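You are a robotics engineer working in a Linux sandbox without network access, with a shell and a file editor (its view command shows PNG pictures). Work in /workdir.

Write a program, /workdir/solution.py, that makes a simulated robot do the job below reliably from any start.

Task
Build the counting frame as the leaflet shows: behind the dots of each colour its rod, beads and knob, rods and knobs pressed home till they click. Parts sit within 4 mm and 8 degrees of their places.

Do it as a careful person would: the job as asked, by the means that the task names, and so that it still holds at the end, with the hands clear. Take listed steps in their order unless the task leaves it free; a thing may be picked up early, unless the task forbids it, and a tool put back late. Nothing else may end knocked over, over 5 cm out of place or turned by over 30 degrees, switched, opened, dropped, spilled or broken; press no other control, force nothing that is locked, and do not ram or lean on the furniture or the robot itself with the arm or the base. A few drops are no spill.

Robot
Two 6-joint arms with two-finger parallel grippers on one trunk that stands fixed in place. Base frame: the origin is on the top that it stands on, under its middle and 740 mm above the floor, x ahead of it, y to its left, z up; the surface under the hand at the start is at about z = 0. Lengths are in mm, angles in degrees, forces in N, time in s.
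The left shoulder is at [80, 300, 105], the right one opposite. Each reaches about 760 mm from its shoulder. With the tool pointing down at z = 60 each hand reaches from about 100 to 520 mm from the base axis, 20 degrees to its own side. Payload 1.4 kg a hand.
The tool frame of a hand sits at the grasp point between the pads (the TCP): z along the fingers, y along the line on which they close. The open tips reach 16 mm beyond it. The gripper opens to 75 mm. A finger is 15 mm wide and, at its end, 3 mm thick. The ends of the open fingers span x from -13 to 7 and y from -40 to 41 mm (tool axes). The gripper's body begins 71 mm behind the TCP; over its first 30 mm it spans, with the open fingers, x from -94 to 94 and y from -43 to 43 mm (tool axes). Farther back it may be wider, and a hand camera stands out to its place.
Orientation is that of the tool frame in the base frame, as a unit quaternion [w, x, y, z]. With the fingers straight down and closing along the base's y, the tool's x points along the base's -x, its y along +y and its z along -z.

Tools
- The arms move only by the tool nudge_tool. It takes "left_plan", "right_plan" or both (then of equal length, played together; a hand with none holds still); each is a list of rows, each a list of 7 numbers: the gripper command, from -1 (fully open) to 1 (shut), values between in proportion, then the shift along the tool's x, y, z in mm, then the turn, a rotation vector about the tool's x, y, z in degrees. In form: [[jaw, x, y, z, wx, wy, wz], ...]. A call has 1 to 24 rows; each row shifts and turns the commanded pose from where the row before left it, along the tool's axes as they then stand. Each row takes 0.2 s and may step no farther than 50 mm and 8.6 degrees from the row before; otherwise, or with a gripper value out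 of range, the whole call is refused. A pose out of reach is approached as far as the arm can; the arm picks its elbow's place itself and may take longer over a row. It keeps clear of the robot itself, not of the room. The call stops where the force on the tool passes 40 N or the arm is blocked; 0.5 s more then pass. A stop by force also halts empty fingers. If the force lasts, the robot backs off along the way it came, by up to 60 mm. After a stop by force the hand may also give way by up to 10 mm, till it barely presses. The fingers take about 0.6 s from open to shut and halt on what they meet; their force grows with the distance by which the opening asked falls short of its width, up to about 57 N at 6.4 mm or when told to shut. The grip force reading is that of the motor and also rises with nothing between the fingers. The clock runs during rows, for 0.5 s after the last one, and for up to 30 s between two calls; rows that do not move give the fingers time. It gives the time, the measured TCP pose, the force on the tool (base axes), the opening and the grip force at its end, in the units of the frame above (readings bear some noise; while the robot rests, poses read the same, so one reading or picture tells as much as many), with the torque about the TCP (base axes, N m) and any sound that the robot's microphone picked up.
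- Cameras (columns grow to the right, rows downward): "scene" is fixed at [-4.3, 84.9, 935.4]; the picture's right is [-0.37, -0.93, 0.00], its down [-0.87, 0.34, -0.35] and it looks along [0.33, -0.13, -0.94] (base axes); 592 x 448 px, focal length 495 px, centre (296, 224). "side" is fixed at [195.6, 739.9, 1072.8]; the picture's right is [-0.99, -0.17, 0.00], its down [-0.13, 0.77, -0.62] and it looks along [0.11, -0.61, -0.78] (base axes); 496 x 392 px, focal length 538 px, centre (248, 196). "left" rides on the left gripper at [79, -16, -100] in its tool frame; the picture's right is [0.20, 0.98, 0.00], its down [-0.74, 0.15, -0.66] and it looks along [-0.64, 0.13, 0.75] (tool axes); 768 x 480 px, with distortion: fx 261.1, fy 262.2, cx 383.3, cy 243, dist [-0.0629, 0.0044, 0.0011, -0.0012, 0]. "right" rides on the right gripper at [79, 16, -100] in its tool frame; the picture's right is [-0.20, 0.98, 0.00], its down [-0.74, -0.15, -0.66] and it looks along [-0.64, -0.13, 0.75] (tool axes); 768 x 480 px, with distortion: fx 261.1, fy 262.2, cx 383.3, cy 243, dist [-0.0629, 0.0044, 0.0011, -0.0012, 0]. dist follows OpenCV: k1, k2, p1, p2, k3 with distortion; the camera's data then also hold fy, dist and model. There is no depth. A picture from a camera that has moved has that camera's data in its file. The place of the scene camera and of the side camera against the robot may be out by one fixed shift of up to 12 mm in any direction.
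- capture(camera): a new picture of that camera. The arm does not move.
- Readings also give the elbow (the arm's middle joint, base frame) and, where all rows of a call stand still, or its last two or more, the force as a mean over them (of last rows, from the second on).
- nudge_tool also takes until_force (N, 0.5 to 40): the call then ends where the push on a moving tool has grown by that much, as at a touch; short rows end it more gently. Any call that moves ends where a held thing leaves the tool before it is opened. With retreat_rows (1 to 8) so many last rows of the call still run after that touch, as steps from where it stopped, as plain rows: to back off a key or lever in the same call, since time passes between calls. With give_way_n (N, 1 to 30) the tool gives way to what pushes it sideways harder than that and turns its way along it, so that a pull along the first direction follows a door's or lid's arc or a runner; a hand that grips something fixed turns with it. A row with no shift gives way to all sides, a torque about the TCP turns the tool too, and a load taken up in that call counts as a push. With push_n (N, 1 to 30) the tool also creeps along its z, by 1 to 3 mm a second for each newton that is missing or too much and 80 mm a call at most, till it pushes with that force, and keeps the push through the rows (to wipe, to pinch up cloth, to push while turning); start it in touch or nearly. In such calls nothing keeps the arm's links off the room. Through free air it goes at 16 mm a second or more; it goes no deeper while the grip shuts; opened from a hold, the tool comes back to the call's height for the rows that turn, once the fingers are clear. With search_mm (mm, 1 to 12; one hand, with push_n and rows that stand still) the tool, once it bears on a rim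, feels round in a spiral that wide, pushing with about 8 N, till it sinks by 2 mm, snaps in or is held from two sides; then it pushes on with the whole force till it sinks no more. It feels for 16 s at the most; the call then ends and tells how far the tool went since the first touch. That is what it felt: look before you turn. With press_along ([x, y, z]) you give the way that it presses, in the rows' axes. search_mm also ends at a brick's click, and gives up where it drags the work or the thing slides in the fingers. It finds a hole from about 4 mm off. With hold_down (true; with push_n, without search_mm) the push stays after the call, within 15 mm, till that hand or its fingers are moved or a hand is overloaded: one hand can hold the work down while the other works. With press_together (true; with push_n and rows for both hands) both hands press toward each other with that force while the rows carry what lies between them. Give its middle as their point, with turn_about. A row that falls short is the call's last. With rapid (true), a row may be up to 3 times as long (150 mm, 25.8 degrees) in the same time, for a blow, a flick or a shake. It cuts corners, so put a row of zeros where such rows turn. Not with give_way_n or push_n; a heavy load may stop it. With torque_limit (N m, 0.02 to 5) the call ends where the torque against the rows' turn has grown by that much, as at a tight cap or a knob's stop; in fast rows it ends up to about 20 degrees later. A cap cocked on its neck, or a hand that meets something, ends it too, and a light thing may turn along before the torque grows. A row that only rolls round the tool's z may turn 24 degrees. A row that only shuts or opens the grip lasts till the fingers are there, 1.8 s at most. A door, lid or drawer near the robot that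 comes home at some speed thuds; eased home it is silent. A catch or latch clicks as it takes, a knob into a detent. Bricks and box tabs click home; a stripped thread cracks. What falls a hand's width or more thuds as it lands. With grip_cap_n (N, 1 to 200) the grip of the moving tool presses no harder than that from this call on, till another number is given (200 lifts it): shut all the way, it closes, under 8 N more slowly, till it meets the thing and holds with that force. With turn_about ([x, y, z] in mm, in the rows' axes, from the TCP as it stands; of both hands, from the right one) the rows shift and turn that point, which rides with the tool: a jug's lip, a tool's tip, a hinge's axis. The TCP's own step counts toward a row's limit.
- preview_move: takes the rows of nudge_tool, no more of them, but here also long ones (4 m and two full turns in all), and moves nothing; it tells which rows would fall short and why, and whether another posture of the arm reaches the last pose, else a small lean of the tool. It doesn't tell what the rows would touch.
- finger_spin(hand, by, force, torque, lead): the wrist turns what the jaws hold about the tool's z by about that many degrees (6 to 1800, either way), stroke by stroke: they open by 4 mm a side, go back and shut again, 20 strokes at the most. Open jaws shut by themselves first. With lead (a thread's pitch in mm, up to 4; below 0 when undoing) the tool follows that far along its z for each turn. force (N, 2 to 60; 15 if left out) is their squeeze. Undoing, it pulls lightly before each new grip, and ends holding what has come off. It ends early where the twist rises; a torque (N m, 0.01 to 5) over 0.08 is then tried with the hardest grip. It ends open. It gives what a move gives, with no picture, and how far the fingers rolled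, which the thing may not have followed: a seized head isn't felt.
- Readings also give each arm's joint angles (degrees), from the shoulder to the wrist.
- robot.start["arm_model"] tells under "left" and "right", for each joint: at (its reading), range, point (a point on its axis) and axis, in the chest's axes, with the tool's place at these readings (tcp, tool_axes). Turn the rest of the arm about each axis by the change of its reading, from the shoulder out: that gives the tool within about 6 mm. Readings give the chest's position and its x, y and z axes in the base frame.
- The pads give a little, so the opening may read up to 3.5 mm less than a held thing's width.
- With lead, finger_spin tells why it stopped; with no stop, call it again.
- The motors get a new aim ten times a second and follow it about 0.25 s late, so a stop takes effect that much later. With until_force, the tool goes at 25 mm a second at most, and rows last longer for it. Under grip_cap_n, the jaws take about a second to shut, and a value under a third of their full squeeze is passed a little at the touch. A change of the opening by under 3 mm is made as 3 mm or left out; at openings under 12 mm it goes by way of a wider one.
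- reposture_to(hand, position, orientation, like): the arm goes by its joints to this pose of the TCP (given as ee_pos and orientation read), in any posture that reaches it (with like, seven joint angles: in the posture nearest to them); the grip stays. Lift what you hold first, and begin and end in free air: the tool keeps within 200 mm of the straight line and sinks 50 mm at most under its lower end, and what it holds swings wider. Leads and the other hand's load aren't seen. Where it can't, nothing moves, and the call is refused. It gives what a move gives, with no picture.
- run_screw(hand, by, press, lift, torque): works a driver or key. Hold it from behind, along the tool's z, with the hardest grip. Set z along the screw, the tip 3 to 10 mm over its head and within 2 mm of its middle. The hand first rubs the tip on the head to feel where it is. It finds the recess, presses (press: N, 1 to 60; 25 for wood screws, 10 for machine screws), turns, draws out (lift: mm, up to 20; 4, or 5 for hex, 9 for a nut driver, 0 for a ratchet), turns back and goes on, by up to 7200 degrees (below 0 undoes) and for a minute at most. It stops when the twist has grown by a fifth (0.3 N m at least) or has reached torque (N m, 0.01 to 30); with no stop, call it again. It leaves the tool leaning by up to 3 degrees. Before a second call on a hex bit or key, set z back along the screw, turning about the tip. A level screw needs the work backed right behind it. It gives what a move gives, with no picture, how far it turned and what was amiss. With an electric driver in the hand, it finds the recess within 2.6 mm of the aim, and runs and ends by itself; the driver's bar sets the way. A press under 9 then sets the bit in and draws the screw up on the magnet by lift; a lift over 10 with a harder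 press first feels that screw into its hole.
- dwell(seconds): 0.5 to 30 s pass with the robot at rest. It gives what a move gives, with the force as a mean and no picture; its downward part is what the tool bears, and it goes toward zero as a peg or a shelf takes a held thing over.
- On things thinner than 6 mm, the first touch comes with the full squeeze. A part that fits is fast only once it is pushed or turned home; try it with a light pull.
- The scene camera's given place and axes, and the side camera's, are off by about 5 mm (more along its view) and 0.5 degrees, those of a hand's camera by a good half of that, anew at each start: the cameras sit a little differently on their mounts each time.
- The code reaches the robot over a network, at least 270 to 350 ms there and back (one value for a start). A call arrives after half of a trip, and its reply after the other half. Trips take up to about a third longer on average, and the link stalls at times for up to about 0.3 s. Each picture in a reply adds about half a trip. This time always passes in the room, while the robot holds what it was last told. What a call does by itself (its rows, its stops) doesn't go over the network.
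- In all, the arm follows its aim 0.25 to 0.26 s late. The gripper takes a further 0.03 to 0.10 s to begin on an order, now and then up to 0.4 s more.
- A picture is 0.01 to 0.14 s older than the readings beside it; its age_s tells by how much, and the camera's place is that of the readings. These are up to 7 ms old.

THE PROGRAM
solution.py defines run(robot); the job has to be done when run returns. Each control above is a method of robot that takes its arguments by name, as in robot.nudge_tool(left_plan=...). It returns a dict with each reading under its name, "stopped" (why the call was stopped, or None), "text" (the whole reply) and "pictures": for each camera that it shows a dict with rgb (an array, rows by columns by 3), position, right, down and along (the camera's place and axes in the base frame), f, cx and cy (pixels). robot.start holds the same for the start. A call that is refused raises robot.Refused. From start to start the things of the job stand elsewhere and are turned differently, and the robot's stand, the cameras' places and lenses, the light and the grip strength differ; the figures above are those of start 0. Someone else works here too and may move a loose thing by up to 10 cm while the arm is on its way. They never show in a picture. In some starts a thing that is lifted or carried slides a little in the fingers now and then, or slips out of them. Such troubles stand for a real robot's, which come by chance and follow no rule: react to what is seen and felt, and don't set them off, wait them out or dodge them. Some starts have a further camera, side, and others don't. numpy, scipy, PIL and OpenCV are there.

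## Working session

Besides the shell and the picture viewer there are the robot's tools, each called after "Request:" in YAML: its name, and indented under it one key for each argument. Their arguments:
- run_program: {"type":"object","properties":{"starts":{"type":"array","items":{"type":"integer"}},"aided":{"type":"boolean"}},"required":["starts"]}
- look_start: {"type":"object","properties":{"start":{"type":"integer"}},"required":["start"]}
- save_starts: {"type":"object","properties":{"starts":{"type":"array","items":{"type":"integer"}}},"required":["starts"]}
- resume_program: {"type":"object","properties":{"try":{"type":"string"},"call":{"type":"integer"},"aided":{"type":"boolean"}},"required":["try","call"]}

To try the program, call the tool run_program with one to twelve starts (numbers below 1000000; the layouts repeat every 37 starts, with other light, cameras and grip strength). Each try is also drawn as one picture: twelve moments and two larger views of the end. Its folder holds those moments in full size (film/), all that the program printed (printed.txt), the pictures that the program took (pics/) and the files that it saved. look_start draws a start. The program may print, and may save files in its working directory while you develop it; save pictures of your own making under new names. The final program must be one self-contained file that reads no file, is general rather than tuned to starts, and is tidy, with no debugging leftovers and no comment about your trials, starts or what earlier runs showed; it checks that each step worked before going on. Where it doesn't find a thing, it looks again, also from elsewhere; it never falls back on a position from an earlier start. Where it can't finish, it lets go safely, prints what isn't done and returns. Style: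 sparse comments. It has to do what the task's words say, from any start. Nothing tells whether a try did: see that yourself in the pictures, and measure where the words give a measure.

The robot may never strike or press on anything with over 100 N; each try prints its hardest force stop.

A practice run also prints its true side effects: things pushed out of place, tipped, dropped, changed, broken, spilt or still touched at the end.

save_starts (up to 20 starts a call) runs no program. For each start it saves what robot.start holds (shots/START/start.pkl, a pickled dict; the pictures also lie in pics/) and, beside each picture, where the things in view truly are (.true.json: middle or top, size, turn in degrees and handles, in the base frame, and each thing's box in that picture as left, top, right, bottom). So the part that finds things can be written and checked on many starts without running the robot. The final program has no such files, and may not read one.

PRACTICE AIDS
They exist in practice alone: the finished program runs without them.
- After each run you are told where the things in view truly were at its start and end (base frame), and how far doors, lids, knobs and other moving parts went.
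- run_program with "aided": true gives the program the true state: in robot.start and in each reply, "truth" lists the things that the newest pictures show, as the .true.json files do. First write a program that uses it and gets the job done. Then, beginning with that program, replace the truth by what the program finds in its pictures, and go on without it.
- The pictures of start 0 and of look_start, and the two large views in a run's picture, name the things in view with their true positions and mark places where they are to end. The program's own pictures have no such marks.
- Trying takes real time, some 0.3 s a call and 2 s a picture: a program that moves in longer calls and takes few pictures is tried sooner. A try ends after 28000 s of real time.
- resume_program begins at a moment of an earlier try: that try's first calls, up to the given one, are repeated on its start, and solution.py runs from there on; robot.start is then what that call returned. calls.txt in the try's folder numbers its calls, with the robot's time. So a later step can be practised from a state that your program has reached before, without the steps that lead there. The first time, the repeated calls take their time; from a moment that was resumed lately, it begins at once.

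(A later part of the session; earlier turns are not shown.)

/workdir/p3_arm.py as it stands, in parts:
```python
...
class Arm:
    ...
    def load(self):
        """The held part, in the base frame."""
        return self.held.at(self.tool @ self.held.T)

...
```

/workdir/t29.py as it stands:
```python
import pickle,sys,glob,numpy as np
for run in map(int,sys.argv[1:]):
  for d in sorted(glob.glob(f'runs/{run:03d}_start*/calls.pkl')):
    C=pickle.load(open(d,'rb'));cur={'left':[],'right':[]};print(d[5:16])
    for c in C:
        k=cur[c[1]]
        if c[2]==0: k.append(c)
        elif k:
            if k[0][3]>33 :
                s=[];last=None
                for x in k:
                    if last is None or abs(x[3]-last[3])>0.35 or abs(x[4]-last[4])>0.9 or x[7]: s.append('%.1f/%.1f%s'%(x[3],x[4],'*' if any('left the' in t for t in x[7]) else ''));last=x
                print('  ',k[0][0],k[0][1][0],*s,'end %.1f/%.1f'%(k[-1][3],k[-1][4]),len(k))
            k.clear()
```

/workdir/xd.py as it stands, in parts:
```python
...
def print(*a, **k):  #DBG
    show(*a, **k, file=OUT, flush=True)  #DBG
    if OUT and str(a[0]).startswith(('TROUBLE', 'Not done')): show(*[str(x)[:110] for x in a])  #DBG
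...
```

```bash
cd /workdir && python3 t29.py 35 36 | awk '/^03/{printf "\n%s: ",$0;next}{ $1="";$2=""; sub(/end.*/,""); printf "%s|",$0}' | tr -s ' ' | cut -c1-520; grep -n -i 'cap' runs/036_start10/calls.txt | tail -4 | cut -c1-300
```

```text
035_start25: 
035_start26: 39.9/1.3 39.9/2.2 | 39.9/1.8 | 44.1/1.6 40.2/1.1 | 39.9/2.1 39.9/0.8 39.9/2.2 | 40.2/1.7 | 39.9/2.1 | 39.9/1.0 28.7/0.0* | 40.9/1.1 40.9/2.4 41.3/3.1 40.9/1.7 40.9/2.6 | 41.3/0.5 36.8/2.9 36.8/3.9 | 40.2/1.3 | 40.2/1.6 |
035_start27: 43.8/0.8 38.8/2.5 | 40.0/1.9 | 39.6/2.1 39.6/1.2 | 40.2/1.4 | 41.4/1.0 36.8/3.7 | 40.2/1.8 | 40.2/1.7 | 41.4/0.7 37.6/3.4 | 39.6/1.9 | 40.0/1.7 |
035_start28: 40.0/2.2 | 40.0/2.1 | 40.6/1.6 40.6/2.8 40.6/1.8 | 40.6/2.4 | 40.0/2.8 | 40.6/2.1 | 41.7/1.5 38.4/3.3 | 40.6/1.8 40.6/0.7 | 39.1/3.5 | 40.0/2.4 |
035_start30: 42.2/1.1 38.8/3.8 38.8/2.8 | 39.5/3.0 | 39.5/2.7 | 41.8/1.3 38.4/4.1 | 40.7/2.4 | 41.0/2.2 41.8/5.2 41.4/2.9 41.0/1.4 41.4/1.5 | 41.8/1.0 37.2/4.8 37.2/3.7 | 44.5/1.4 40.7/1.8 36.5/4.7 | 40.3/2.6 40.3/1.6 40.3/3.0 | 39.1/3.0 |
035_start31: 44.0/2.0 22.2/0.1* | 44.0/0.7 40.5/1.9 36.2/6.0 | 41.5/1.0 37.0/4.4 | 40.5/2.6 40.5/1.5 | 41.5/1.1 37.0/4.7 37.0/3.6 37.0/4.9 | 40.5/2.3 | 36.5/4.8 37.2/3.8 | 44.5/1.0 38.8/3.6 38.5/2.3 | 43.8/1.4 38.8/2.8 | 40.2/2.2 |
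035_start32: 40.3/1.8 40.7/3.3 | 39.7/1.4 | 44.1/1.3 39.1/2.2 | 40.1/1.7 | 40.1/2.1 40.1/1.2 | 39.7/1.7 | 39.9/2.0 | 40.1/2.2 40.1/1.0 40.1/2.1 | 41.4/0.9 37.0/3.3 | 38.9/2.2 38.6/1.3 |
035_start33: 40.9/1.8 | 40.3/2.0 | 41.6/1.1 37.0/5.2 | 39.9/2.7 | 40.3/2.1 | 40.6/1.7 | 39.6/3.3 39.6/2.3 39.6/3.2 | 40.9/1.1 40.9/2.1 40.9/1.2 40.9/2.3 | 41.6/0.8 38.0/3.3 38.3/4.2 38.0/3.3 | 39.9/2.7 |
036_start10: 41.0/1.4 | 41.6/2.2 41.9/3.4 41.3/1.5 36.8/4.0 | 40.3/1.6 | 35.8/5.1 37.8/2.6 | 40.0/1.6 40.0/2.6 40.0/1.6 | 40.0/1.8 | 40.3/2.0 36.2/4.4 35.8/4.1 37.1/3.6 | 40.6/1.9 | 40.0/2.5 | 33.9/19.9 29.8/5.8 30.1/4.8 29.8/1.1 |
036_start12: 43.9/1.2 38.9/3.1 | 39.6/2.0 | 40.9/2.0 41.2/3.3 40.9/1.0 39.6/3.0 | 41.6/0.8 36.6/4.4 37.0/4.2 36.6/3.4 | 39.6/2.3 | 41.2/0.9 37.6/3.1 | 38.9/2.1 | 41.2/1.2 41.6/4.0 41.2/2.3 40.6/3.6 | 41.6/0.7 40.9/1.8 40.9/0.7 36.6/4.0 36.3/7.1 | 39.9/2.3 | 39.3/1.9 | 40.3/1.9 |
036_start14: 44.1/0.7 40.6/2.0 | 41.3/1.5 41.7/4.5 41.3/3.7 41.3/1.9 29.6/0.0* | 41.7/1.4 35.9/4.4 36.3/4.3 35.9/3.9 36.3/5.4 | 44.5/0.9 40.6/1.6 40.2/1.7 | 40.2/1.6 | 41.0/2.1 41.3/4.6 41.3/2.3 41.0/0.3 | 40.6/1.2 | 44.1/1.1 38.6/1.8 | 44.1/0.9 39.8/2.3 | 36.7/3.9 36.7/2.9 |
036_start16: 40.6/2.3 40.6/1.3 | 41.0/0.8 41.0/2.0 41.0/1.0 30.4/0.7* | 40.6/2.4 | 41.7/1.1 37.4/4.8 36.3/5.6 | 40.2/2.2 | 40.6/1.8 11.3/0.1* | 39.8/2.9 39.8/1.9 39.8/3.4 39.8/2.4 | 41.3/1.6 37.4/3.6 | 41.7/1.0 36.7/4.2 37.4/3.7 | 41.7/1.2 37.4/5.2 37.4/4.3 37.1/3.3 | 44.5/1.1 39.8/2.8 | 40.6/2.5 40.6/1.5 |
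036_start19: 40.3/1.9 | 40.3/2.1 40.3/1.2 | 40.1/1.9 | 40.6/1.8 | 39.8/2.4 39.8/1.4 | 41.0/1.1 41.0/2.4 41.5/3.7 41.5/4.8 | 40.8/0.8 41.3/4.1 40.8/1.2 | 40.6/2.1 40.3/1.0 | 41.3/1.7 41.8/5.0 41.5/4.0 41.3/2.1 | 41.8/0.6 37.2/3.9 | 40.8/1.4 | 40.6/1.7 | 43.9/1.8 38.6/2.2 38.6/3.2 |
036_start20: 39.8/2.5 39.8/1.4 | 41.0/1.4 14.0/0.1* | 39.5/1.6 | 39.5/1.5 39.5/2.5 | 43.8/0.7 38.8/1.9 | 40.0/2.4 40.0/1.4 | 43.0/1.6 38.2/3.1 | 41.5/1.0 35.0/5.1 37.0/3.4 | 41.2/1.5 41.8/3.9 41.5/1.9 41.2/0.9 | 44.5/1.6 40.5/3.2* 40.0/2.2 40.0/1.2 |
036_start25: 41.3/1.3 | 40.2/2.2 | 39.8/2.2 | 41.3/1.6 | 40.2/2.1 | 41.0/1.5 41.3/3.1 41.0/1.7 | 41.7/1.1 36.7/6.4 36.7/5.5 37.8/4.2 | 41.3/3.0 41.3/4.3 41.0/1.6 | 41.3/2.2 41.3/1.2 41.3/2.4 41.3/1.3 | 40.2/2.5 | 44.5/1.8 38.2/4.7 38.2/3.6 |
036_start9/: 41.6/1.5 37.2/3.8 | 40.6/1.5 | 40.0/1.7 | 40.0/1.6 | 40.3/1.7 | 36.9/3.4 | 40.3/1.6 | 40.8/1.2 40.8/2.1 | 41.1/1.0 11.4/21.1* | 39.8/1.6 |
646:646 1758.2 s capture
648:648 1760.9 s capture
650:650 1765.9 s capture
652:652 1768.8 s capture
```

```bash
cd /workdir && cat xg.py; ls runs | grep '^03[34]'; for d in runs/033_* runs/034_*; do echo $d; tail -3 $d/printed.txt | cut -c1-200; done | head -40; sed -n '/^def \|^    def /!d;p' runs/033_start12/solution.py 2>/dev/null | tail -3
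```

```text
def run(robot):
    job = Job(robot)
    rng = np.random.default_rng(int(abs(robot.start['left_ee_pos'][0]) * 10))
    data = []
    try:
        job.insist(job.fold_arms, lambda: None)
        job.insist(job.find_site, lambda: None)
        job.insist(job.survey, job.find_board)
    except Trouble as t:
        show(t); return
    beads = [p for p in job.room.loose if p.kind == 'bead']
    plan = []
    for part in beads:
        best = min(((job.pick_burdens(arm, part) + ((TILTS[:, None] - 15) / 6) ** 2, arm) for arm in job.arms), key=lambda o: o[0].min())
        i, j = np.unravel_index(best[0].argmin(), best[0].shape)
        if best[0].min() < 40: plan.append(Grasp(best[0].min(), best[1], part, attitude(YAWS[j], TILTS[i]), 0.0, None))
    for g in sorted(plan, key=lambda g: g.arm.side):
        arm, part = g.arm, g.part
        try:
            job.use(arm); job.reach_for(g)
            rec = []
            pol = 'ABCDE'[(len(data) + int(rng.integers(1) )) % 5]
            for k in range(14):
                seq = [(arm.opening, arm.width)]
                def note(): seq.append((arm.width, arm.reply[arm.side + '_grasp_force']))
                if pol in 'AB':
                    arm.grip(47, 3); arm.grip(38.5 if pol == 'A' else 39, 5, grip_cap_n=2 if pol == 'A' else 3.5); note()
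                    arm.grip(arm.opening, 3); note()
                elif pol == 'C':
                    arm.grip(38.5, 6, grip_cap_n=3); note()
                    arm.grip(arm.opening, 3); note()
                else:
                    if pol == 'E': arm.grip(47, 3)
                    arm.grip(0, 8 if pol == 'D' else 5, grip_cap_n=1 if pol == 'D' else 1.5); note()
                    if arm.width > 41.5:
                        arm.grip(0, 4, grip_cap_n=2.5); note()
                rec.append(seq)
                arm.grip(float(rng.uniform(52, 58)), 3)
            data.append((pol + part.name, part.place, arm.side, rec))
            m = min(x[0] for s in rec for x in s[1:]); f = max(x[1] for s in rec for x in s[1:])
            show(pol, part.colour[0], np.round(part.place[:2]).astype(int), m, f, end='; ')
            arm.glide(shifted(arm.tool, 40 * UP))
        except Trouble as t:
            show('T', str(t)[:30], end='; ')
    pickle.dump(data, open('grips.pkl', 'wb'))
    for arm in job.arms:
        with contextlib.suppress(Trouble): job.park(arm)
033_start11
033_start12
033_start14
033_start16
033_start19
033_start20
034_start12
034_start14
034_start16
034_start19
runs/033_start11
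r [287  73] 39.6 3.1; y [142  73] 38.4 4.4; g [213  71] 37.2 6.1; g [361  69] 37.2 5.8; b [285  -9] 37.4 5.6; y [ 201 -375] 39.1 3.9; g [ 189 -452] 37.4 5.6; b [357 -15] 37.0 5.4; b [212 -15] 37.2 5.6
runs/033_start12
g [394 148] 36.0 4.6; b [328  58] 37.0 4.1; b [400  66] 37.3 4.8; T the red bead is not where it w; y [175 127] 37.6 4.4; y [ 272 -349] 31.4 8.0; g [ 269 -428] 37.0 3.6; g [248 132] 36.6 4.0; b [179  
runs/033_start14
r [397 295] 37.8 3.2; y [251 295] 34.7 5.0; g [325 291] 37.1 4.1; g [472 291] 32.0 15.1; b [468 209] 34.3 5.0; b [395 211] 37.4 3.8; b [246 211] 37.1 4.3; b [325 207] 33.9 12.4; y [ 215 -290] 37.4 3.6
runs/033_start16
r [344 272] 37.1 4.6; y [199 294] 37.1 4.6; g [272 280] 37.1 5.3; g [417 258] 37.4 4.8; b [402 178] 36.7 18.4; b [330 192] 37.4 5.1; b [260 198] 37.8 4.9; b [183 214] 37.1 4.7; y [ 174 -288] 37.1 5.2;
runs/033_start19
r [425 293] 37.9 3.3; y [278 290] 36.0 5.1; g [496 292] 35.3 4.3; g [351 289] 36.7 4.4; b [274 204] 36.5 4.1; b [353 203] 37.2 3.6; b [495 209] 35.3 8.5; b [423 209] 36.2 4.8; y [ 269 -277] 36.2 4.8; 
runs/033_start20
r [383 284] 37.0 4.8; y [237 274] 37.5 3.3; g [310 276] 38.0 3.3; g [457 285] 37.8 4.1; b [386 201] 35.5 4.7; b [316 192] 36.8 4.4; b [459 204] 38.0 3.8; b [238 190] 36.0 4.9; y [ 255 -271] 38.5 2.8; 
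runs/034_start12
A g [394 149] 38.0 3.2; B b [178  39] 37.3 4.3; C b [400  66] 37.0 4.8; D r [320 143] 35.3 5.6; E y [174 127] 37.0 3.8; A y [ 272 -348] 37.3 4.7; B g [248 132] 37.3 1.2; C g [ 270 -427] 37.0 3.7; D b 
runs/034_start14
A r [398 294] 38.2 3.6; B y [252 294] 37.4 4.0; C g [472 291] 37.1 3.5; D g [325 291] 36.3 4.8; E b [468 209] 38.6 3.9; A b [396 211] 37.4 3.8; T the left arm was stopped: stop; B b [325 207] 37.4 1.6
runs/034_start16
T the red bead is not where it w; A y [199 294] 36.7 2.7; T the left arm was stopped: stop; B g [418 258] 37.8 3.3; C b [403 178] 38.2 4.0; D b [330 191] 37.8 4.7; E b [261 199] 37.1 5.3; A b [183 214
runs/034_start19
A r [424 292] 38.4 3.5; B y [279 290] 37.2 3.2; T the left arm was stopped: stop; C g [353 288] 37.4 3.9; D b [275 203] 36.5 11.3; E b [366 231] 37.4 4.2; A b [496 208] 38.6 2.5; T the left arm was st
    def finish(self):
def run(robot):
def run(robot):
```

```bash
cd /workdir && awk '/^def run/{c++} c>=2' $(ls -d runs/033_* | head -1)/solution.py | head -70; ls -t t3*.py t4*.py | head -12; for f in t38.py t39.py t40.py t41.py; do echo "# $f"; head -12 $f | cut -c1-200; done
```

```text
def run(robot):
    job = Job(robot)
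    rng = np.random.default_rng(int(abs(robot.start['left_ee_pos'][0]) * 10))
    data = []
    try:
        job.insist(job.fold_arms, lambda: None)
        job.insist(job.find_site, lambda: None)
        job.insist(job.survey, job.find_board)
    except Trouble as t:
        show(t); return
    beads = [p for p in job.room.loose if p.kind == 'bead']
    plan = []
    for part in beads:
        best = min(((job.pick_burdens(arm, part) + ((TILTS[:, None] - 15) / 6) ** 2, arm) for arm in job.arms), key=lambda o: o[0].min())
        i, j = np.unravel_index(best[0].argmin(), best[0].shape)
        if best[0].min() < 40: plan.append(Grasp(best[0].min(), best[1], part, attitude(YAWS[j], TILTS[i]), 0.0, None))
    for g in sorted(plan, key=lambda g: g.arm.side):
        arm, part = g.arm, g.part
        try:
            job.use(arm); job.reach_for(g)
            rec = []
            first, second = {'red': (2, None), 'yellow': (2, None), 'green': (1.5, 2.5), 'blue': (2, 3)}[part.colour]
            for k in range(10):
                seq = [(arm.opening, arm.width)]
                def note(): seq.append((arm.width, arm.reply[arm.side + '_grasp_force']))
                arm.grip(0, 8, grip_cap_n=first); note()
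                if arm.width > 41.2:
                    arm.grip(0, 5); note()
                if arm.width > 41.2 and second:
                    arm.grip(0, 5, grip_cap_n=second); note()
                rec.append(seq)
                arm.grip(float(rng.uniform(51, 58)), 4)
            data.append((part.name, part.place, arm.side, rec))
            m = min(x[0] for s in rec for x in s[1:]); f = max(x[1] for s in rec for x in s[1:])
            show(part.colour[0], np.round(part.place[:2]).astype(int), m, f, end='; ')
            arm.glide(shifted(arm.tool, 40 * UP))
        except Trouble as t:
            show('T', str(t)[:30], end='; ')
    pickle.dump(data, open('grips.pkl', 'wb'))
    for arm in job.arms:
        with contextlib.suppress(Trouble): job.park(arm)
t43.py
t42.py
t41.py
t40.py
t39.py
t38.py
t37.py
t36.py
t35.py
t34.py
t33.py
t32.py
# t38.py
from dbg import *
import sys
np.set_printoptions(precision=1,suppress=True,linewidth=200)
def samples(run,kind):
  out=[]
  for d in sorted(glob.glob(f'runs/{run:03d}_start*/log.pkl')):
    s=int(d.split('start')[1].split('/')[0]);L=pickle.load(open(d,'rb'))
    for i,e in enumerate(L):
        tr=e['truth'];m=e['more']
        if not tr or 'top' not in m or not e['tag'].startswith('held') or e['tag'].split()[2]!=kind: continue
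        if isinstance(tr,dict): tr=tr['things']
        def find(n,near):
# t39.py
from dbg import *
np.set_printoptions(precision=1,suppress=True,linewidth=200)
S_=pickle.load(open('v/knobs.pkl','rb'))
V=[view(e).hide([apply(e['tool'],P) for P in hand_hulls(e['width'])],3) for s,i,e,*_ in S_]
def run(r,h,pw,swell=.15,spread=[3,.7,3,.01,.01,.01],show=False):
    R=[]
    for v,(s,i,e,c,P,t) in zip(V,S_):
        def outline(eye):
            (_, P, N), = round_outline(c, eye, r, h, power=pw, n=72)
            shade = N[:, 0] > 0.3
            return [(c, P[~shade], N[~shade]), ("dark", P[shade], N[shade])]
        start = v.best_of(outline, e['tool'] @ e['held'] @ pose(lattice((8, 1), (0, 1), (8, 1))))
# t40.py
import pickle,glob,sys,numpy as np,collections
np.set_printoptions(precision=1,suppress=True,linewidth=200)
run=int(sys.argv[1]);A=[]
for f in sorted(glob.glob(f'runs/{run:03d}_start*/grips.pkl')):
    s=int(f.split('start')[1].split('/')[0])
    for name,place,side,rec in pickle.load(open(f,'rb')):
        for k,seq in enumerate(rec):
            A.append((s,name.split()[0],side,k,seq))
            if min(x[0] for x in seq[1:])<35.6 or max(x[1] for x in seq[1:])>6.2: print(s,name,side,k,np.round(seq,1).tolist())
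for grp,cols in (('cap2',('red','yellow','blue')),('cap1.5',('green',))):
    w=np.array([a[4][1][0] for a in A if a[1] in cols])
    print(grp,len(w),np.histogram(w,np.arange(31,47))[0])
# t41.py
from dbg import *
import sys
np.set_printoptions(precision=1,suppress=True,linewidth=200)
steps=leaflet_steps()
for run,s in [(32,21),(32,19),(32,24),(32,20),(30,10),(30,12),(30,16),(31,20)]:
    L=log(run,s);t=open(f'runs/{run:03d}_start{s}/debug.txt').read()
    import re
    marks=[(float(b.split('\n')[0].split('[')[0 if 'via' not in b.split('\n')[0] else 1].split()[-1]),' '.join(b.split()[:2])) for b in t.split('\n== ')[1:]]
    site=None;last=0
    for i,e in enumerate(L):
        if 'site' in e['more']: site=e['more']['site']
        if e['tag'] in('scene','side') and site is not None and e['time']>700 and i>last:
```

```bash
cd /workdir && cat > t44.py <<'E'
import pickle,glob,numpy as np,collections
np.set_printoptions(precision=1,suppress=True,linewidth=200)
G=collections.defaultdict(list)
for f in sorted(glob.glob('runs/034_start*/grips.pkl')):
    for name,place,side,rec in pickle.load(open(f,'rb')):
        G[name[0]].append((f[9:16],name[1:],place[:2].round(),rec))
for p in sorted(G):
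    print('policy',p)
    for s,name,pl,rec in G[p]:
        print('  ',s,name[:6],pl,len(rec),' '.join('%.1f/%.1f'%tuple(q[1]) for q in rec[:14]))
E
python3 t44.py; python3 t40.py 33
```

```text
policy A
   start12 green  [394. 149.] 14 39.3/2.1 38.6/2.0 38.0/3.2 38.3/2.4 38.9/2.0 43.2/1.8 43.2/1.1 42.6/1.7 41.9/1.9 41.6/2.2 40.9/1.9 43.6/2.2 40.9/2.2 41.2/2.0
   start12 yellow [ 272. -348.] 14 38.6/2.6 39.9/2.0 40.3/2.4 40.6/1.5 40.3/1.7 38.9/2.6 38.6/2.9 38.6/3.5 39.9/2.3 39.3/2.7 39.9/2.4 40.3/1.7 38.9/2.6 37.3/4.7
   start14 red be [398. 294.] 14 39.0/2.9 39.0/2.2 42.5/1.4 39.0/2.2 38.6/2.4 40.2/1.8 40.2/1.5 38.2/3.1 38.2/3.0 38.6/2.4 40.2/1.5 38.6/2.7 40.2/2.0 39.4/2.4
   start14 blue b [396. 211.] 14 39.8/2.1 37.8/3.8 39.4/2.3 38.2/0.7 37.4/0.8 38.6/0.9 37.8/1.2 38.6/1.0 37.8/0.7 38.6/0.9 39.0/0.6 37.4/1.2 38.2/0.8 38.6/0.7
   start16 yellow [199. 294.] 14 39.8/2.7 38.2/1.0 38.2/0.9 38.2/0.8 39.0/0.2 37.4/0.7 38.6/0.7 36.7/1.7 38.6/1.2 37.1/1.1 39.8/0.0 37.8/0.4 37.1/0.9 39.4/0.0
   start16 blue b [183. 214.] 14 39.8/2.1 44.1/2.1 41.3/1.7 41.0/1.6 38.6/2.7 37.8/3.4 39.0/1.9 38.6/1.5 41.3/3.6 41.3/3.8 42.5/2.8 43.3/3.9 42.1/3.4 42.5/3.7
   start19 red be [424. 292.] 14 38.9/2.3 39.6/2.6 39.8/2.6 38.9/2.8 40.3/2.5 40.8/1.4 38.4/3.3 38.4/3.2 40.1/1.4 39.6/2.1 40.1/1.6 40.6/1.8 40.1/1.9 39.6/2.4
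   start19 blue b [496. 208.] 14 39.1/2.0 38.6/2.0 43.2/2.0 41.5/2.2 40.8/2.3 42.5/1.1 42.7/1.4 43.2/2.0 43.4/2.0 41.8/1.8 41.3/2.4 41.5/2.3 42.7/2.3 43.2/1.5
policy B
   start12 blue b [178.  39.] 14 38.9/2.3 37.3/4.2 38.9/1.7 38.0/1.7 38.0/0.3 39.3/0.1 37.6/1.3 39.6/0.0 39.6/0.0 38.6/1.0 38.0/1.5 38.3/1.4 37.3/1.0 39.3/0.1
   start12 green  [248. 132.] 14 38.9/0.9 38.0/0.6 39.3/0.4 38.3/0.5 37.6/0.5 38.6/0.8 37.6/0.8 39.6/0.0 38.0/0.4 38.9/0.3 39.9/0.1 37.3/0.5 38.6/0.9 39.6/0.1
   start14 yellow [252. 294.] 14 38.2/3.2 38.2/2.9 38.2/2.9 38.2/2.9 39.0/1.2 38.2/0.6 39.4/0.4 37.4/3.5 37.4/4.0 37.4/3.8 39.0/3.7 39.8/3.0 39.4/3.8 39.4/3.5
   start14 blue b [325. 207.] 14 38.6/1.4 37.8/1.3 37.4/0.8 39.0/0.6 37.4/0.8 38.6/1.0 37.8/0.9 37.4/1.4 39.4/0.6 37.4/1.0 37.8/1.0 37.4/0.5 39.4/0.0 38.6/0.2
   start16 green  [418. 258.] 14 39.8/3.3 39.4/2.8 40.2/2.0 38.6/1.7 39.4/1.5 39.0/1.3 39.0/0.6 39.4/1.3 39.4/0.9 38.6/1.9 39.0/1.1 39.8/1.1 37.8/1.4 38.2/0.5
   start16 yellow [ 174. -289.] 14 39.8/3.1 39.4/2.5 38.2/3.8 39.4/1.9 37.8/3.6 39.4/2.6 39.0/2.4 39.4/0.0 40.2/0.1 40.2/0.0 39.4/1.4 38.6/2.0 40.2/0.1 39.4/1.7
   start19 yellow [279. 290.] 14 38.6/2.5 39.4/2.4 38.2/3.0 38.9/2.5 38.6/0.0 38.9/0.6 38.2/0.5 38.4/0.8 38.4/0.8 37.7/1.1 37.9/1.2 38.9/0.7 37.2/0.8 37.4/1.1
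   start19 yellow [ 268. -277.] 14 38.2/3.0 38.2/2.3 38.2/3.2 38.2/2.5 38.6/2.5 38.4/2.5 38.2/2.0 37.9/2.0 39.4/1.8 37.4/2.6 38.2/2.5 38.9/0.4 39.8/0.1 38.9/2.0
policy C
   start12 blue b [400.  66.] 14 38.3/3.3 38.3/3.5 38.3/3.5 38.9/2.8 39.6/3.0 39.9/1.6 37.0/4.6 38.9/2.7 38.0/3.4 38.6/2.8 39.3/2.5 38.3/3.5 38.9/3.6 38.9/2.4
   start12 green  [ 270. -427.] 14 37.6/2.8 37.6/3.4 38.0/2.7 38.0/2.6 37.3/3.4 38.0/2.7 38.3/2.9 38.6/2.4 38.0/2.3 38.3/2.3 37.6/2.9 39.6/2.3 37.3/3.2 37.0/3.7
   start14 green  [472. 291.] 14 38.2/3.0 38.2/2.5 39.0/1.9 38.6/1.7 39.4/2.4 38.2/2.7 38.6/2.7 37.8/3.5 37.8/2.5 38.6/1.8 37.1/2.6 37.8/2.4 39.4/0.1 38.6/2.7
   start14 yellow [ 215. -290.] 14 37.8/2.5 39.0/1.6 37.4/2.4 37.1/1.1 38.6/0.9 38.6/2.4 38.2/1.4 37.4/2.2 37.4/2.1 38.6/1.5 38.2/1.7 37.1/2.1 37.1/2.2 37.1/1.4
   start16 blue b [403. 178.] 14 38.2/3.0 38.6/2.8 41.0/3.3 42.5/2.9 41.0/2.3 41.3/2.6 42.1/2.7 41.3/2.6 42.1/2.8 42.5/2.8 42.1/2.2 41.3/4.0 41.0/3.1 41.7/3.2
   start16 green  [ 181. -368.] 14 37.8/4.8 38.2/4.5 38.2/4.2 37.8/4.7 39.4/2.8 39.4/2.7 38.2/4.2 39.4/2.9 38.2/4.2 39.4/3.2 37.8/4.7 38.6/3.9 39.4/2.8 38.6/3.9
   start19 green  [353. 288.] 14 37.9/3.2 39.4/2.8 38.9/2.7 38.6/2.0 37.9/3.2 37.9/3.3 39.4/1.9 37.7/3.7 37.7/3.5 37.9/2.9 37.9/3.4 37.9/3.1 37.9/2.9 38.4/2.8
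   start19 green  [ 273. -359.] 14 37.9/3.1 38.6/2.9 37.9/3.9 38.6/2.5 39.1/2.9 37.4/3.8 38.4/3.6 39.1/2.6 38.6/2.6 37.9/3.4 38.4/2.7 38.4/2.9 37.7/3.0 37.7/3.1
policy D
   start12 red be [320. 143.] 14 44.2/0.4 44.6/0.5 42.6/0.9 44.6/0.7 44.2/1.0 41.9/0.6 43.2/1.0 41.6/1.8 43.2/1.7 43.6/1.0 43.6/1.3 42.6/0.8 40.9/0.9 43.2/1.1
   start12 blue b [327.  61.] 14 38.9/2.3 44.2/1.5 41.6/1.6 42.2/2.2 41.2/3.3 41.2/3.1 43.6/1.3 41.2/3.1 43.6/0.4 43.6/3.0 41.2/4.4 42.9/4.1 41.6/4.3 41.2/4.2
   start14 green  [325. 291.] 14 42.1/0.8 39.4/2.6 42.5/0.5 42.1/1.1 39.8/1.4 37.8/2.7 44.1/1.2 41.3/1.2 38.2/1.6 41.3/1.0 39.4/1.9 39.0/2.1 41.3/0.5 39.4/2.0
   start14 green  [ 219. -369.] 14 43.3/1.7 42.5/2.2 41.0/2.2 43.3/2.2 42.9/1.9 43.3/1.9 43.7/2.0 41.0/1.9 43.3/1.6 41.7/2.3 41.0/1.7 43.3/1.3 42.5/1.8 41.0/2.3
   start16 blue b [330. 191.] 14 44.1/0.7 42.5/1.1 42.1/0.9 44.5/1.0 42.9/1.2 42.9/1.6 42.5/0.6 43.3/0.9 40.2/2.1 42.1/1.1 42.1/0.9 40.2/1.9 42.1/0.8 44.1/0.8
   start19 blue b [275. 203.] 14 37.2/4.4 40.3/1.6 42.5/0.4 38.6/2.8 41.3/11.3 39.6/1.9 42.7/0.8 39.1/2.6 39.4/2.5 44.4/0.0 42.7/0.6 38.4/2.3 40.3/1.6 39.8/2.3
policy E
   start12 yellow [174. 127.] 14 42.9/0.9 43.6/1.0 43.6/1.9 43.6/1.2 41.6/1.8 43.2/1.6 42.9/1.1 42.2/1.0 38.9/2.1 38.0/1.9 38.0/2.9 38.3/2.4 38.3/2.7 39.6/2.1
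   start12 blue b [257.  50.] 14 39.9/2.5 38.0/3.7 37.6/3.5 39.3/2.5 37.6/4.1 41.9/1.3 39.9/1.2 39.6/2.4 41.9/0.6 40.3/1.5 41.6/1.3 38.0/4.0 39.3/2.3 41.6/0.6
   start14 blue b [468. 209.] 14 41.3/1.5 43.7/1.2 41.0/2.8 39.4/3.4 42.9/2.8 42.5/3.4 41.7/2.8 42.5/3.0 41.0/3.9 42.5/1.6 41.7/2.2 43.3/2.7 41.0/2.9 42.1/1.4
   start16 blue b [261. 199.] 14 41.7/2.1 38.6/3.3 38.2/4.2 41.3/1.7 40.6/2.1 42.1/1.1 38.2/4.3 42.5/1.3 39.8/2.5 42.1/1.0 38.2/3.6 40.2/3.0 42.1/0.8 41.7/1.5
   start19 blue b [366. 231.] 14 42.0/0.3 38.2/2.7 38.2/3.4 37.4/4.0 39.6/1.5 39.6/2.1 41.8/0.9 41.8/1.1 37.7/3.5 39.4/2.0 39.6/2.5 39.8/2.0 40.3/1.4 39.6/1.9
12 yellow bead right 1 [[55.1, 54.5], [33.3, 8.0]]
12 yellow bead right 4 [[55.3, 55.4], [35.0, 3.9]]
12 yellow bead right 7 [[56.8, 57.1], [31.4, 6.5]]
12 yellow bead right 8 [[55.6, 55.8], [33.0, 4.1]]
12 yellow bead right 9 [[53.6, 53.1], [32.3, 6.1]]
14 yellow bead left 4 [[55.2, 55.0], [34.7, 5.0]]
14 yellow bead left 6 [[52.2, 52.3], [35.5, 3.7]]
14 yellow bead left 9 [[57.9, 58.5], [35.5, 3.4]]
14 green bead left 7 [[54.4, 54.6], [32.0, 15.1]]
14 green bead left 8 [[54.6, 54.6], [33.9, 3.1]]
14 blue bead left 7 [[55.4, 55.8], [34.3, 5.0]]
14 blue bead left 0 [[57.0, 57.3], [33.9, 1.7]]
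14 blue bead left 1 [[51.5, 51.9], [35.1, 3.5]]
14 blue bead left 4 [[55.5, 55.4], [34.7, 3.9]]
14 blue bead left 6 [[53.1, 52.6], [35.5, 2.5]]
14 blue bead left 8 [[54.7, 55.0], [34.7, 4.7]]
14 blue bead left 9 [[54.9, 54.6], [33.9, 12.4]]
16 blue bead left 8 [[51.7, 51.5], [41.7, 2.2], [40.6, 18.4]]
16 green bead right 7 [[51.5, 51.5], [41.7, 1.4], [41.7, 1.3], [36.7, 6.6]]
19 green bead left 6 [[52.8, 52.8], [35.3, 4.3]]
19 blue bead left 3 [[53.8, 54.0], [41.3, 1.7], [41.3, 2.3], [35.3, 8.5]]
20 blue bead left 8 [[53.5, 53.0], [35.5, 4.7]]
cap2 410 [ 1  1  4  4  8 17 77 61 80 48 52 40 16  1  0]
 after dwell [ 0  0  0  0  0  0  1  0  2  1 39 36 15  1  0]
 after second [ 0  0  0  0  1  1 17 11  2  2 11 10  7  0  0]
cap1.5 180 [ 0  1  1  0  1  5 15 16 34 21 25 38 16  7  0]
 after dwell [ 0  0  0  0  0  0  0  0  0  0 16 36 17  7  0]
 after second [ 0  0  0  0  0  2 18 14  9  0  9 15  6  2  0]
[31 32 33 34 35 36 37 38 39 40 41 42 43 44 45 46]
11 left [0 0 0 0 0 0 0 2 4 9 4 9 2 0 0]
11 right [ 0  0  0  0  0  0  2  1 12  3 16  5  1  0  0]
12 left [0 0 0 0 0 0 4 6 3 4 1 0 2 0 0]
12 right [ 1  1  2  0  1  3  7 12  5  6  2  0  0  0  0]
14 left [ 0  0  2  4  6  2 15  6 17  4  3  0  1  0  0]
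14 right [0 0 0 0 0 0 1 0 0 0 3 5 1 0 0]
16 left [ 0  0  0  0  0  1 15  5 15  6 11  3  4  0  0]
16 right [0 0 0 0 0 0 4 1 0 0 3 2 0 0 0]
19 left [ 0  0  0  0  0  4 12 12  9  9  3  8  3  0  0]
19 right [0 0 0 0 0 1 3 4 0 1 0 0 1 0 0]
20 left [ 0  0  0  0  1  6 14  8 10  5  6  8  1  1  0]
20 right [0 0 0 0 0 0 0 4 5 1 0 0 0 0 0]
50 [0 0 0 0 0 0 0 0 0 0 2 0 0 0 0]
51 [ 0  0  0  0  1  1 19 10  4  4  6  9  2  0  0]
52 [ 0  0  0  0  2  1  4 16 12  4  3  7  2  0  0]
53 [ 0  1  0  0  1  4  5  4 19 14 10  1  2  0  0]
54 [ 0  0  2  0  1  2 14  7  2  1 16  5  0  0  0]
55 [ 0  0  1  4  2  2  4 13 21  4  1  9  7  0  0]
56 [ 0  0  0  0  0  6 14  2 15 13 10  0  2  1  0]
57 [ 1  0  1  0  0  1 16  8  5  8  4  7  0  0  0]
58 [0 0 0 0 1 0 1 1 2 0 0 2 1 0 0]
```

```bash
cd /workdir && for b in b31 b32; do echo "#### $b"; grep -n -i -A22 'def pick(' bak/$b/p6_work.py | sed -n 8,23p | cut -c1-150; grep -n 'GRIP\|SQUEEZE\|OPENING =' bak/$b/p5_job.py | head -5; grep -A16 'def grip(' bak/$b/p3_arm.py | head -20; done; ls bak; for r in 025 030; do grep -n -i -B1 -A3 'arm.grip(' $(ls -d runs/${r}_* | head -1)/solution.py | head -16 | cut -c1-140; done
```

```text
#### b31
137-        say(arm, 'shut %s' % before[:3, 3])  #DBG
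138-        if not arm.gripping or arm.width > 2 * part.radius + 4:
139-            arm.grip(OPENING[part.kind])
140-            raise Trouble("the fingers missed the %s" % part.name)
141-        axis = unit(before[:3, 2] * [1, 0, 1])
142-        origin = apply(before, grip_height(part) * UP) * [1, 0, 1] - grip_height(part) * axis
143-        arm.held = part.at(pose(origin, np.c_[np.cross([0, 1, 0], axis), [0, 1, 0], axis]))
144-        arm.taken = arm.held.T
145-        self.room.loose.remove(part)
146-        arm.glide(shifted(arm.tool, 32 * part.T[:3, 2]), 5)
147-        self.sight_held(arm, arm.look())
148-        self.failed.pop()
149-        print('  held', arm.held.place - origin, angle(axis, arm.held.T[:3, 2]))  #DBG
150-
151-    def let_go(self, arm):
152-        kind, arm.held = arm.held.kind, None
5:OPENING = {"rod": 34.0, "bead": 57.0, "knob": 44.0}
7:SQUEEZE = {"rod": 200, "bead": 1.5, "knob": 200}
    def grip(self, opening, rows=5, **options):
        self.opening = opening
        with contextlib.suppress(Trouble):
            return self.send(np.tile(self.aim, (rows, 1)), **options)
        self.send(np.tile(self.aim, (rows, 1)), **options)

    def look(self):
        view = View(self.robot.capture(camera=self.side)["pictures"][self.side])
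        view.T = self.tool @ self.lens()
        view.note = dict(tool=self.tool, width=self.width, side=self.side, arm=self)  #DBG
        return view.hide([apply(self.tool, P) for P in hand_hulls(self.width)], 3)

    def find_fingers(self, views):
        """Correct the camera's place on the hand by where the open fingers show."""
        view = View(dict(self.robot.start["pictures"][self.side], rgb=np.mean([v.rgb for v in views], 0)))
        view.T = self.mount
        outline = functools.partial(finger_outline, self.width)
#### b32
138-        origin = apply(before, grip_height(part) * UP) * [1, 0, 1] - grip_height(part) * axis
139-        for opening in CLOSING[part.kind]:
140-            arm.grip(opening)
141-        say(arm, 'shut %s' % before[:3, 3])  #DBG
142-        arm.held = part.at(pose(origin, np.c_[np.cross([0, 1, 0], axis), [0, 1, 0], axis]))
143-        arm.taken = arm.held.T
144-        if not arm.gripping:
145-            self.let_go(arm)
146-            raise Trouble("the fingers missed the %s" % part.name)
147-        self.room.loose.remove(part)
148-        arm.glide(shifted(arm.tool, 32 * part.T[:3, 2]), 5)
149-        self.sight_held(arm, arm.look())
150-        self.failed.pop()
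151-        print('  held', arm.held.place - origin, angle(axis, arm.held.T[:3, 2]))  #DBG
152-
153-    def let_go(self, arm):
5:OPENING = {"rod": 34.0, "bead": 57.0, "knob": 44.0}
    def grip(self, opening):
        self.opening = opening
        with contextlib.suppress(Trouble):
            return self.send(np.tile(self.aim, (5, 1)))
        self.send(np.tile(self.aim, (5, 1)))

    def look(self):
        reply = self.robot.capture(camera=self.side)
        self.listen(reply)
        if 'heard' in reply.get('text', ''): print('   !! capture', extra(reply))  #DBG
        view = View(reply["pictures"][self.side])
        view.T = self.tool @ self.lens()
        view.note = dict(tool=self.tool, width=self.width, side=self.side, arm=self)  #DBG
        return view.hide([apply(self.tool, P) for P in hand_hulls(self.width)], 3)

    def find_fingers(self, views):
        """Correct the camera's place on the hand by where the open fingers show."""
b24
b29
b31
b32
b35
p1_geom.py
p2_vision.py
p3_arm.py
p4_room.py
p5_job.py
p6_work.py
solution_023.py
1446-        for opening in CLOSING[part.kind]:
1447:            arm.grip(opening)
1448-        say(arm, 'shut %s' % before[:3, 3])  #DBG
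1449-        if not arm.gripping or arm.width > 2 * part.radius + 4:
1450:            arm.grip(OPENING[part.kind])
1451-            raise Trouble("the fingers missed the %s" % part.name)
1452-        axis = unit(before[:3, 2] * [1, 0, 1])
1453-        origin = apply(before, grip_height(part) * UP) * [1, 0, 1] - grip_height(part) * axis
--
1463-        kind, arm.held = arm.held.kind, None
1464:        arm.grip(RELEASE[kind])
1465-
1466-    def set_down(self, arm, spots):
1467-        """Stand the held part on the easiest of these spots."""
1459-        before = inv(arm.tool) @ part.T
1460:        arm.grip(0, 8, grip_cap_n=SQUEEZE[part.kind])
1461-        say(arm, 'shut %s' % before[:3, 3])  #DBG
1462-        if arm.reply[arm.side + "_grasp_force"] < 1.8:
1463:            arm.grip(0, grip_cap_n=SQUEEZE[part.kind] + (part.kind == "bead"))
1464-            say(arm, 'more')  #DBG
1465-        if not arm.gripping or arm.width > 2 * part.radius + 4:
1466:            arm.grip(OPENING[part.kind])
1467-            raise Trouble("the fingers missed the %s" % part.name)
1468-        axis = unit(before[:3, 2] * [1, 0, 1])
1469-        origin = apply(before, grip_height(part) * UP) * [1, 0, 1] - grip_height(part) * axis
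--
1479-        kind, arm.held = arm.held.kind, None
1480:        arm.grip(RELEASE[kind])
1481-
1482-    def set_down(self, arm, spots):
```

```bash
cd /workdir && grep -n 'CLOSING =' bak/*/p5_job.py runs/02[1-9]_*/solution.py runs/03[0-2]_*/solution.py | sed 's/_start[0-9]*//' | sort -u | cut -c1-170; python3 t29.py 2>/dev/null; cat > t45.py <<'E'
import pickle,sys,glob,numpy as np
for run in map(int,sys.argv[1:]):
  for d in sorted(glob.glob(f'runs/{run:03d}_start*/calls.pkl')):
    C=pickle.load(open(d,'rb'));cur={'left':[],'right':[]};out=[]
    for c in C:
        k=cur[c[1]]
        if 35<c[2]<48 and c[2] not in (44,40): k.append(c)
        elif k:
            s=[];last=None
            for x in k[:5]:
                if last is None or x[2]!=last[2]: s.append('%.1f/%.1f'%(x[3],x[4]))
                last=x
            out.append(' '.join(s)+' e%.1f'%np.mean([x[4] for x in k[-6:]]));k.clear()
    print(d[5:16],' | '.join(out[:11]))
E
python3 t45.py 32
```

```text
bak/b29/p5_job.py:8:CLOSING = {"rod": [0.0], "bead": [45.0, 38.0], "knob": [0.0]}
bak/b32/p5_job.py:7:CLOSING = {"rod": [0.0], "bead": [45.0, 39.5], "knob": [0.0]}
runs/025/solution.py:1056:CLOSING = {"rod": [0.0], "bead": [45.0, 38.0], "knob": [0.0]}
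runs/032/solution.py:1110:CLOSING = {"rod": [0.0], "bead": [45.0, 39.5], "knob": [0.0]}
032_start14 44.9/0.1 38.2/2.8 e3.2 | 44.9/0.0 39.0/2.9 e2.0 | 45.2/0.1 37.8/2.9 e2.5 | 44.9/0.2 38.2/4.3 e3.2 | 45.2/0.0 39.8/0.0 e0.0 | 44.9/0.1 37.8/1.3 e8.5 | 44.5/0.2 37.1/3.4 e1.2 | 44.9/0.2 37.8/1.3 e1.1 | 44.9/0.3 37.4/3.7 e2.8 | 45.2/0.1 37.8/2.2 e2.4 | 44.9/0.9 39.8/2.0 e1.6
032_start16 44.9/0.1 39.0/0.0 e1.0 | 45.2/0.0 40.2/0.9 e3.2 | 45.2/0.6 39.4/0.6 e0.5 | 45.2/0.0 37.4/4.3 e1.4
032_start19 45.1/0.0 38.4/1.9 e2.2 | 44.9/0.1 38.6/3.1 e2.8 | 45.4/0.5 40.8/0.2 e0.3 | 45.1/0.4 37.2/4.5 e1.5 | 45.1/0.1 38.2/1.6 e1.3 | 44.6/0.1 37.9/2.8 e2.3 | 45.1/0.1 39.6/2.1 e2.1 | 44.6/0.3 32.4/12.0 e1.0 | 44.9/0.0 38.4/2.5 e2.2 | 45.1/0.4 37.2/4.4 e2.3 | 45.1/0.1 39.6/1.9 e2.1
032_start20 45.0/0.0 37.5/2.6 e2.1 | 44.5/0.1 40.5/1.0 e0.1 | 45.2/0.1 39.5/1.0 e1.1 | 44.5/0.1 38.2/3.0 e2.9 | 45.2/0.0 39.5/1.9 e1.6 | 44.5/0.8 39.8/0.1 e0.5 | 44.5/0.0 37.8/2.3 e2.3 | 44.8/0.0 40.0/0.7 e0.3
032_start21 44.8/0.6 39.2/3.1 e3.0 | 45.1/0.1 39.5/2.5 e2.5 | 44.5/0.0 39.8/2.2 e2.1 | 44.8/0.0 37.8/4.1 e3.6 | 44.8/0.1 37.8/2.9 e2.9 | 44.8/0.0 38.1/3.6 e3.3 | 45.1/0.0 39.5/1.8 e2.3 | 44.8/0.9 38.4/3.0 e3.3 | 45.4/0.1 39.8/2.6 e2.5 | 44.8/0.6 38.4/3.4 e3.4
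032_start22 44.7/0.5 40.0/0.0 e0.3 | 45.3/0.0 39.4/1.4 e0.9
032_start24 45.1/0.2 38.2/3.7 e3.7 | 44.8/0.1 38.8/3.3 e3.2 | 45.2/0.2 39.6/2.4 e2.4 | 44.8/1.2 40.0/0.7 e0.9 | 44.8/0.0 38.0/3.6 e3.2 | 45.2/0.1 38.2/3.1 e4.0 | 45.4/0.1 38.2/4.1 e3.9 | 45.2/0.1 40.0/4.4 e2.7 | 44.6/0.2 38.2/4.0 e3.4 | 44.9/0.1 37.4/4.0 e2.3 | 45.1/0.3 37.6/4.3 e3.6
032_start9/ 44.7/0.2 39.5/0.0 e2.5 | 44.7/0.1 38.2/3.0 e2.6 | 45.0/0.0 39.5/2.1 e2.2 | 45.5/0.1 39.8/2.1 e1.9 | 45.0/0.7 38.5/3.2 e3.0 | 44.5/0.1 39.8/1.1 e2.4 | 45.2/0.1 39.5/2.7 e2.2 | 44.7/0.4 32.0/12.1 e4.3 | 44.7/1.0 38.5/3.1 e3.2 | 45.2/0.1 39.5/0.3 e0.3 | 45.5/0.2 39.8/1.1 e1.0
```

```bash
cd /workdir && cat > t46.py <<'E'
import pickle,glob,numpy as np,collections
np.set_printoptions(precision=1,suppress=True,linewidth=200)
D=collections.defaultdict(list)
for d in sorted(glob.glob('runs/03[0-6]_start*/calls.pkl')):
    C=pickle.load(open(d,'rb'));last={}
    for c in C:
        p=last.get(c[1]);last[c[1]]=c
        if p and p[2]!=c[2] and c[2]>0: D[(round(p[2]),round(c[2],1))].append((c[3]-c[2],c[4],c[0]-p[0]))
for k,v in D.items():
    v=np.array(v)
    if len(v)>15: print(k,len(v),np.percentile(v[:,0],[0,1,5,25,50,75,95,100]),'F',np.percentile(v[:,1],[50,95,100]),'dt',np.percentile(v[:,2],[0,50]))
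e=[]
for f in sorted(glob.glob('runs/03[34]_start*/grips.pkl')):
    for name,place,side,rec in pickle.load(open(f,'rb')): e+=[q[0][1]-q[0][0] for q in rec[1:]]
print(len(e),np.percentile(e,[0,1,5,25,50,75,95,99,100]))
E
python3 t46.py; sed -n 30,50p runs/034_start12/calls.txt | cut -c1-150;  tail -2 runs/034_start12/printed.txt | cut -c1-600; ls runs/034_start12
```

```text
(75, 34.0) 40 [-0.6 -0.5 -0.4 -0.1 -0.1  0.3  0.6  0.6] F [0.1 0.2 0.2] dt [56.8 65.4]
(0, 30.0) 158 [-0.6 -0.6 -0.5 -0.4 -0.3 -0.2  0.4  0.6] F [0.1 0.1 0.2] dt [2.  2.1]
(30, 34.0) 121 [-4.3 -0.6 -0.5 -0.4 -0.3 -0.1  0.   0.3] F [0.1 0.1 0.2] dt [2.  5.1]
(30, 57.0) 35 [-0.5 -0.5 -0.5 -0.4 -0.2 -0.1  0.3  0.4] F [0.  0.1 0.2] dt [ 3.5 65.2]
(0, 53.0) 269 [-0.6 -0.5 -0.4 -0.2  0.   0.3  0.5  0.6] F [0.1 0.2 0.4] dt [1.8 2.6]
(53, 57.0) 291 [-0.6 -0.6 -0.5 -0.2  0.   0.2  0.4  0.6] F [0.1 0.2 0.3] dt [3.8 6.5]
(75, 57.0) 25 [-0.1 -0.1 -0.1 -0.1  0.   0.1  0.1  0.1] F [0.1 0.1 0.2] dt [112.2 348.2]
(53, 44.0) 25 [-1.5 -1.5 -1.4 -1.1 -0.7  0.   0.2  0.2] F [0.  0.3 0.3] dt [3.5 7. ]
(0, 40.0) 108 [-0.6 -0.6 -0.5 -0.4 -0.2 -0.2  0.3  0.6] F [0.1 0.1 0.2] dt [1.8 2.1]
(40, 44.0) 85 [-0.6 -0.6 -0.4 -0.3 -0.2  0.1  0.5  0.6] F [0.  0.1 0.2] dt [3.3 4. ]
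(57, 45.0) 74 [-0.5 -0.5 -0.5 -0.2 -0.1  0.2  0.4  0.6] F [0.1 0.8 1.2] dt [2.3 2.6]
(45, 39.5) 74 [-7.5 -7.2 -2.3 -1.5 -0.9  0.1  0.5  1.3] F [ 2.6  4.4 12.1] dt [1.  1.5]
(40, 53.0) 72 [-0.5 -0.5 -0.5 -0.4  0.   0.2  0.4  0.6] F [0.1 0.1 0.2] dt [2.  2.6]
986 [-0.7 -0.6 -0.5 -0.2 -0.   0.3  0.5  0.6  0.8]
30 92.9 s capture
31 98.9 s nudge_tool
32 100.9 s nudge_tool
33 105.7 s nudge_tool
34 106.1 s capture
35 110.8 s nudge_tool
36 111.2 s capture
37 117.2 s nudge_tool
38 122.8 s nudge_tool
39 123.1 s capture
40 129.3 s nudge_tool
41 132.1 s nudge_tool
42 137.0 s nudge_tool
43 137.3 s capture
44 144.7 s nudge_tool
45 146.0 s nudge_tool
46 146.3 s capture
47 147.8 s capture
48 154.4 s nudge_tool
49 155.7 s nudge_tool
50 156.0 s capture
A g [394 149] 38.0 3.2; B b [178  39] 37.3 4.3; C b [400  66] 37.0 4.8; D r [320 143] 35.3 5.6; E y [174 127] 37.0 3.8; A y [ 272 -348] 37.3 4.7; B g [248 132] 37.3 1.2; C g [ 270 -427] 37.0 3.7; D b [327  61] 35.6 4.9; E b [257  50] 37.3 4.6; 
calls.txt
debug.txt
film
film.png
grips.pkl
pics
printed.txt
solution.py
```

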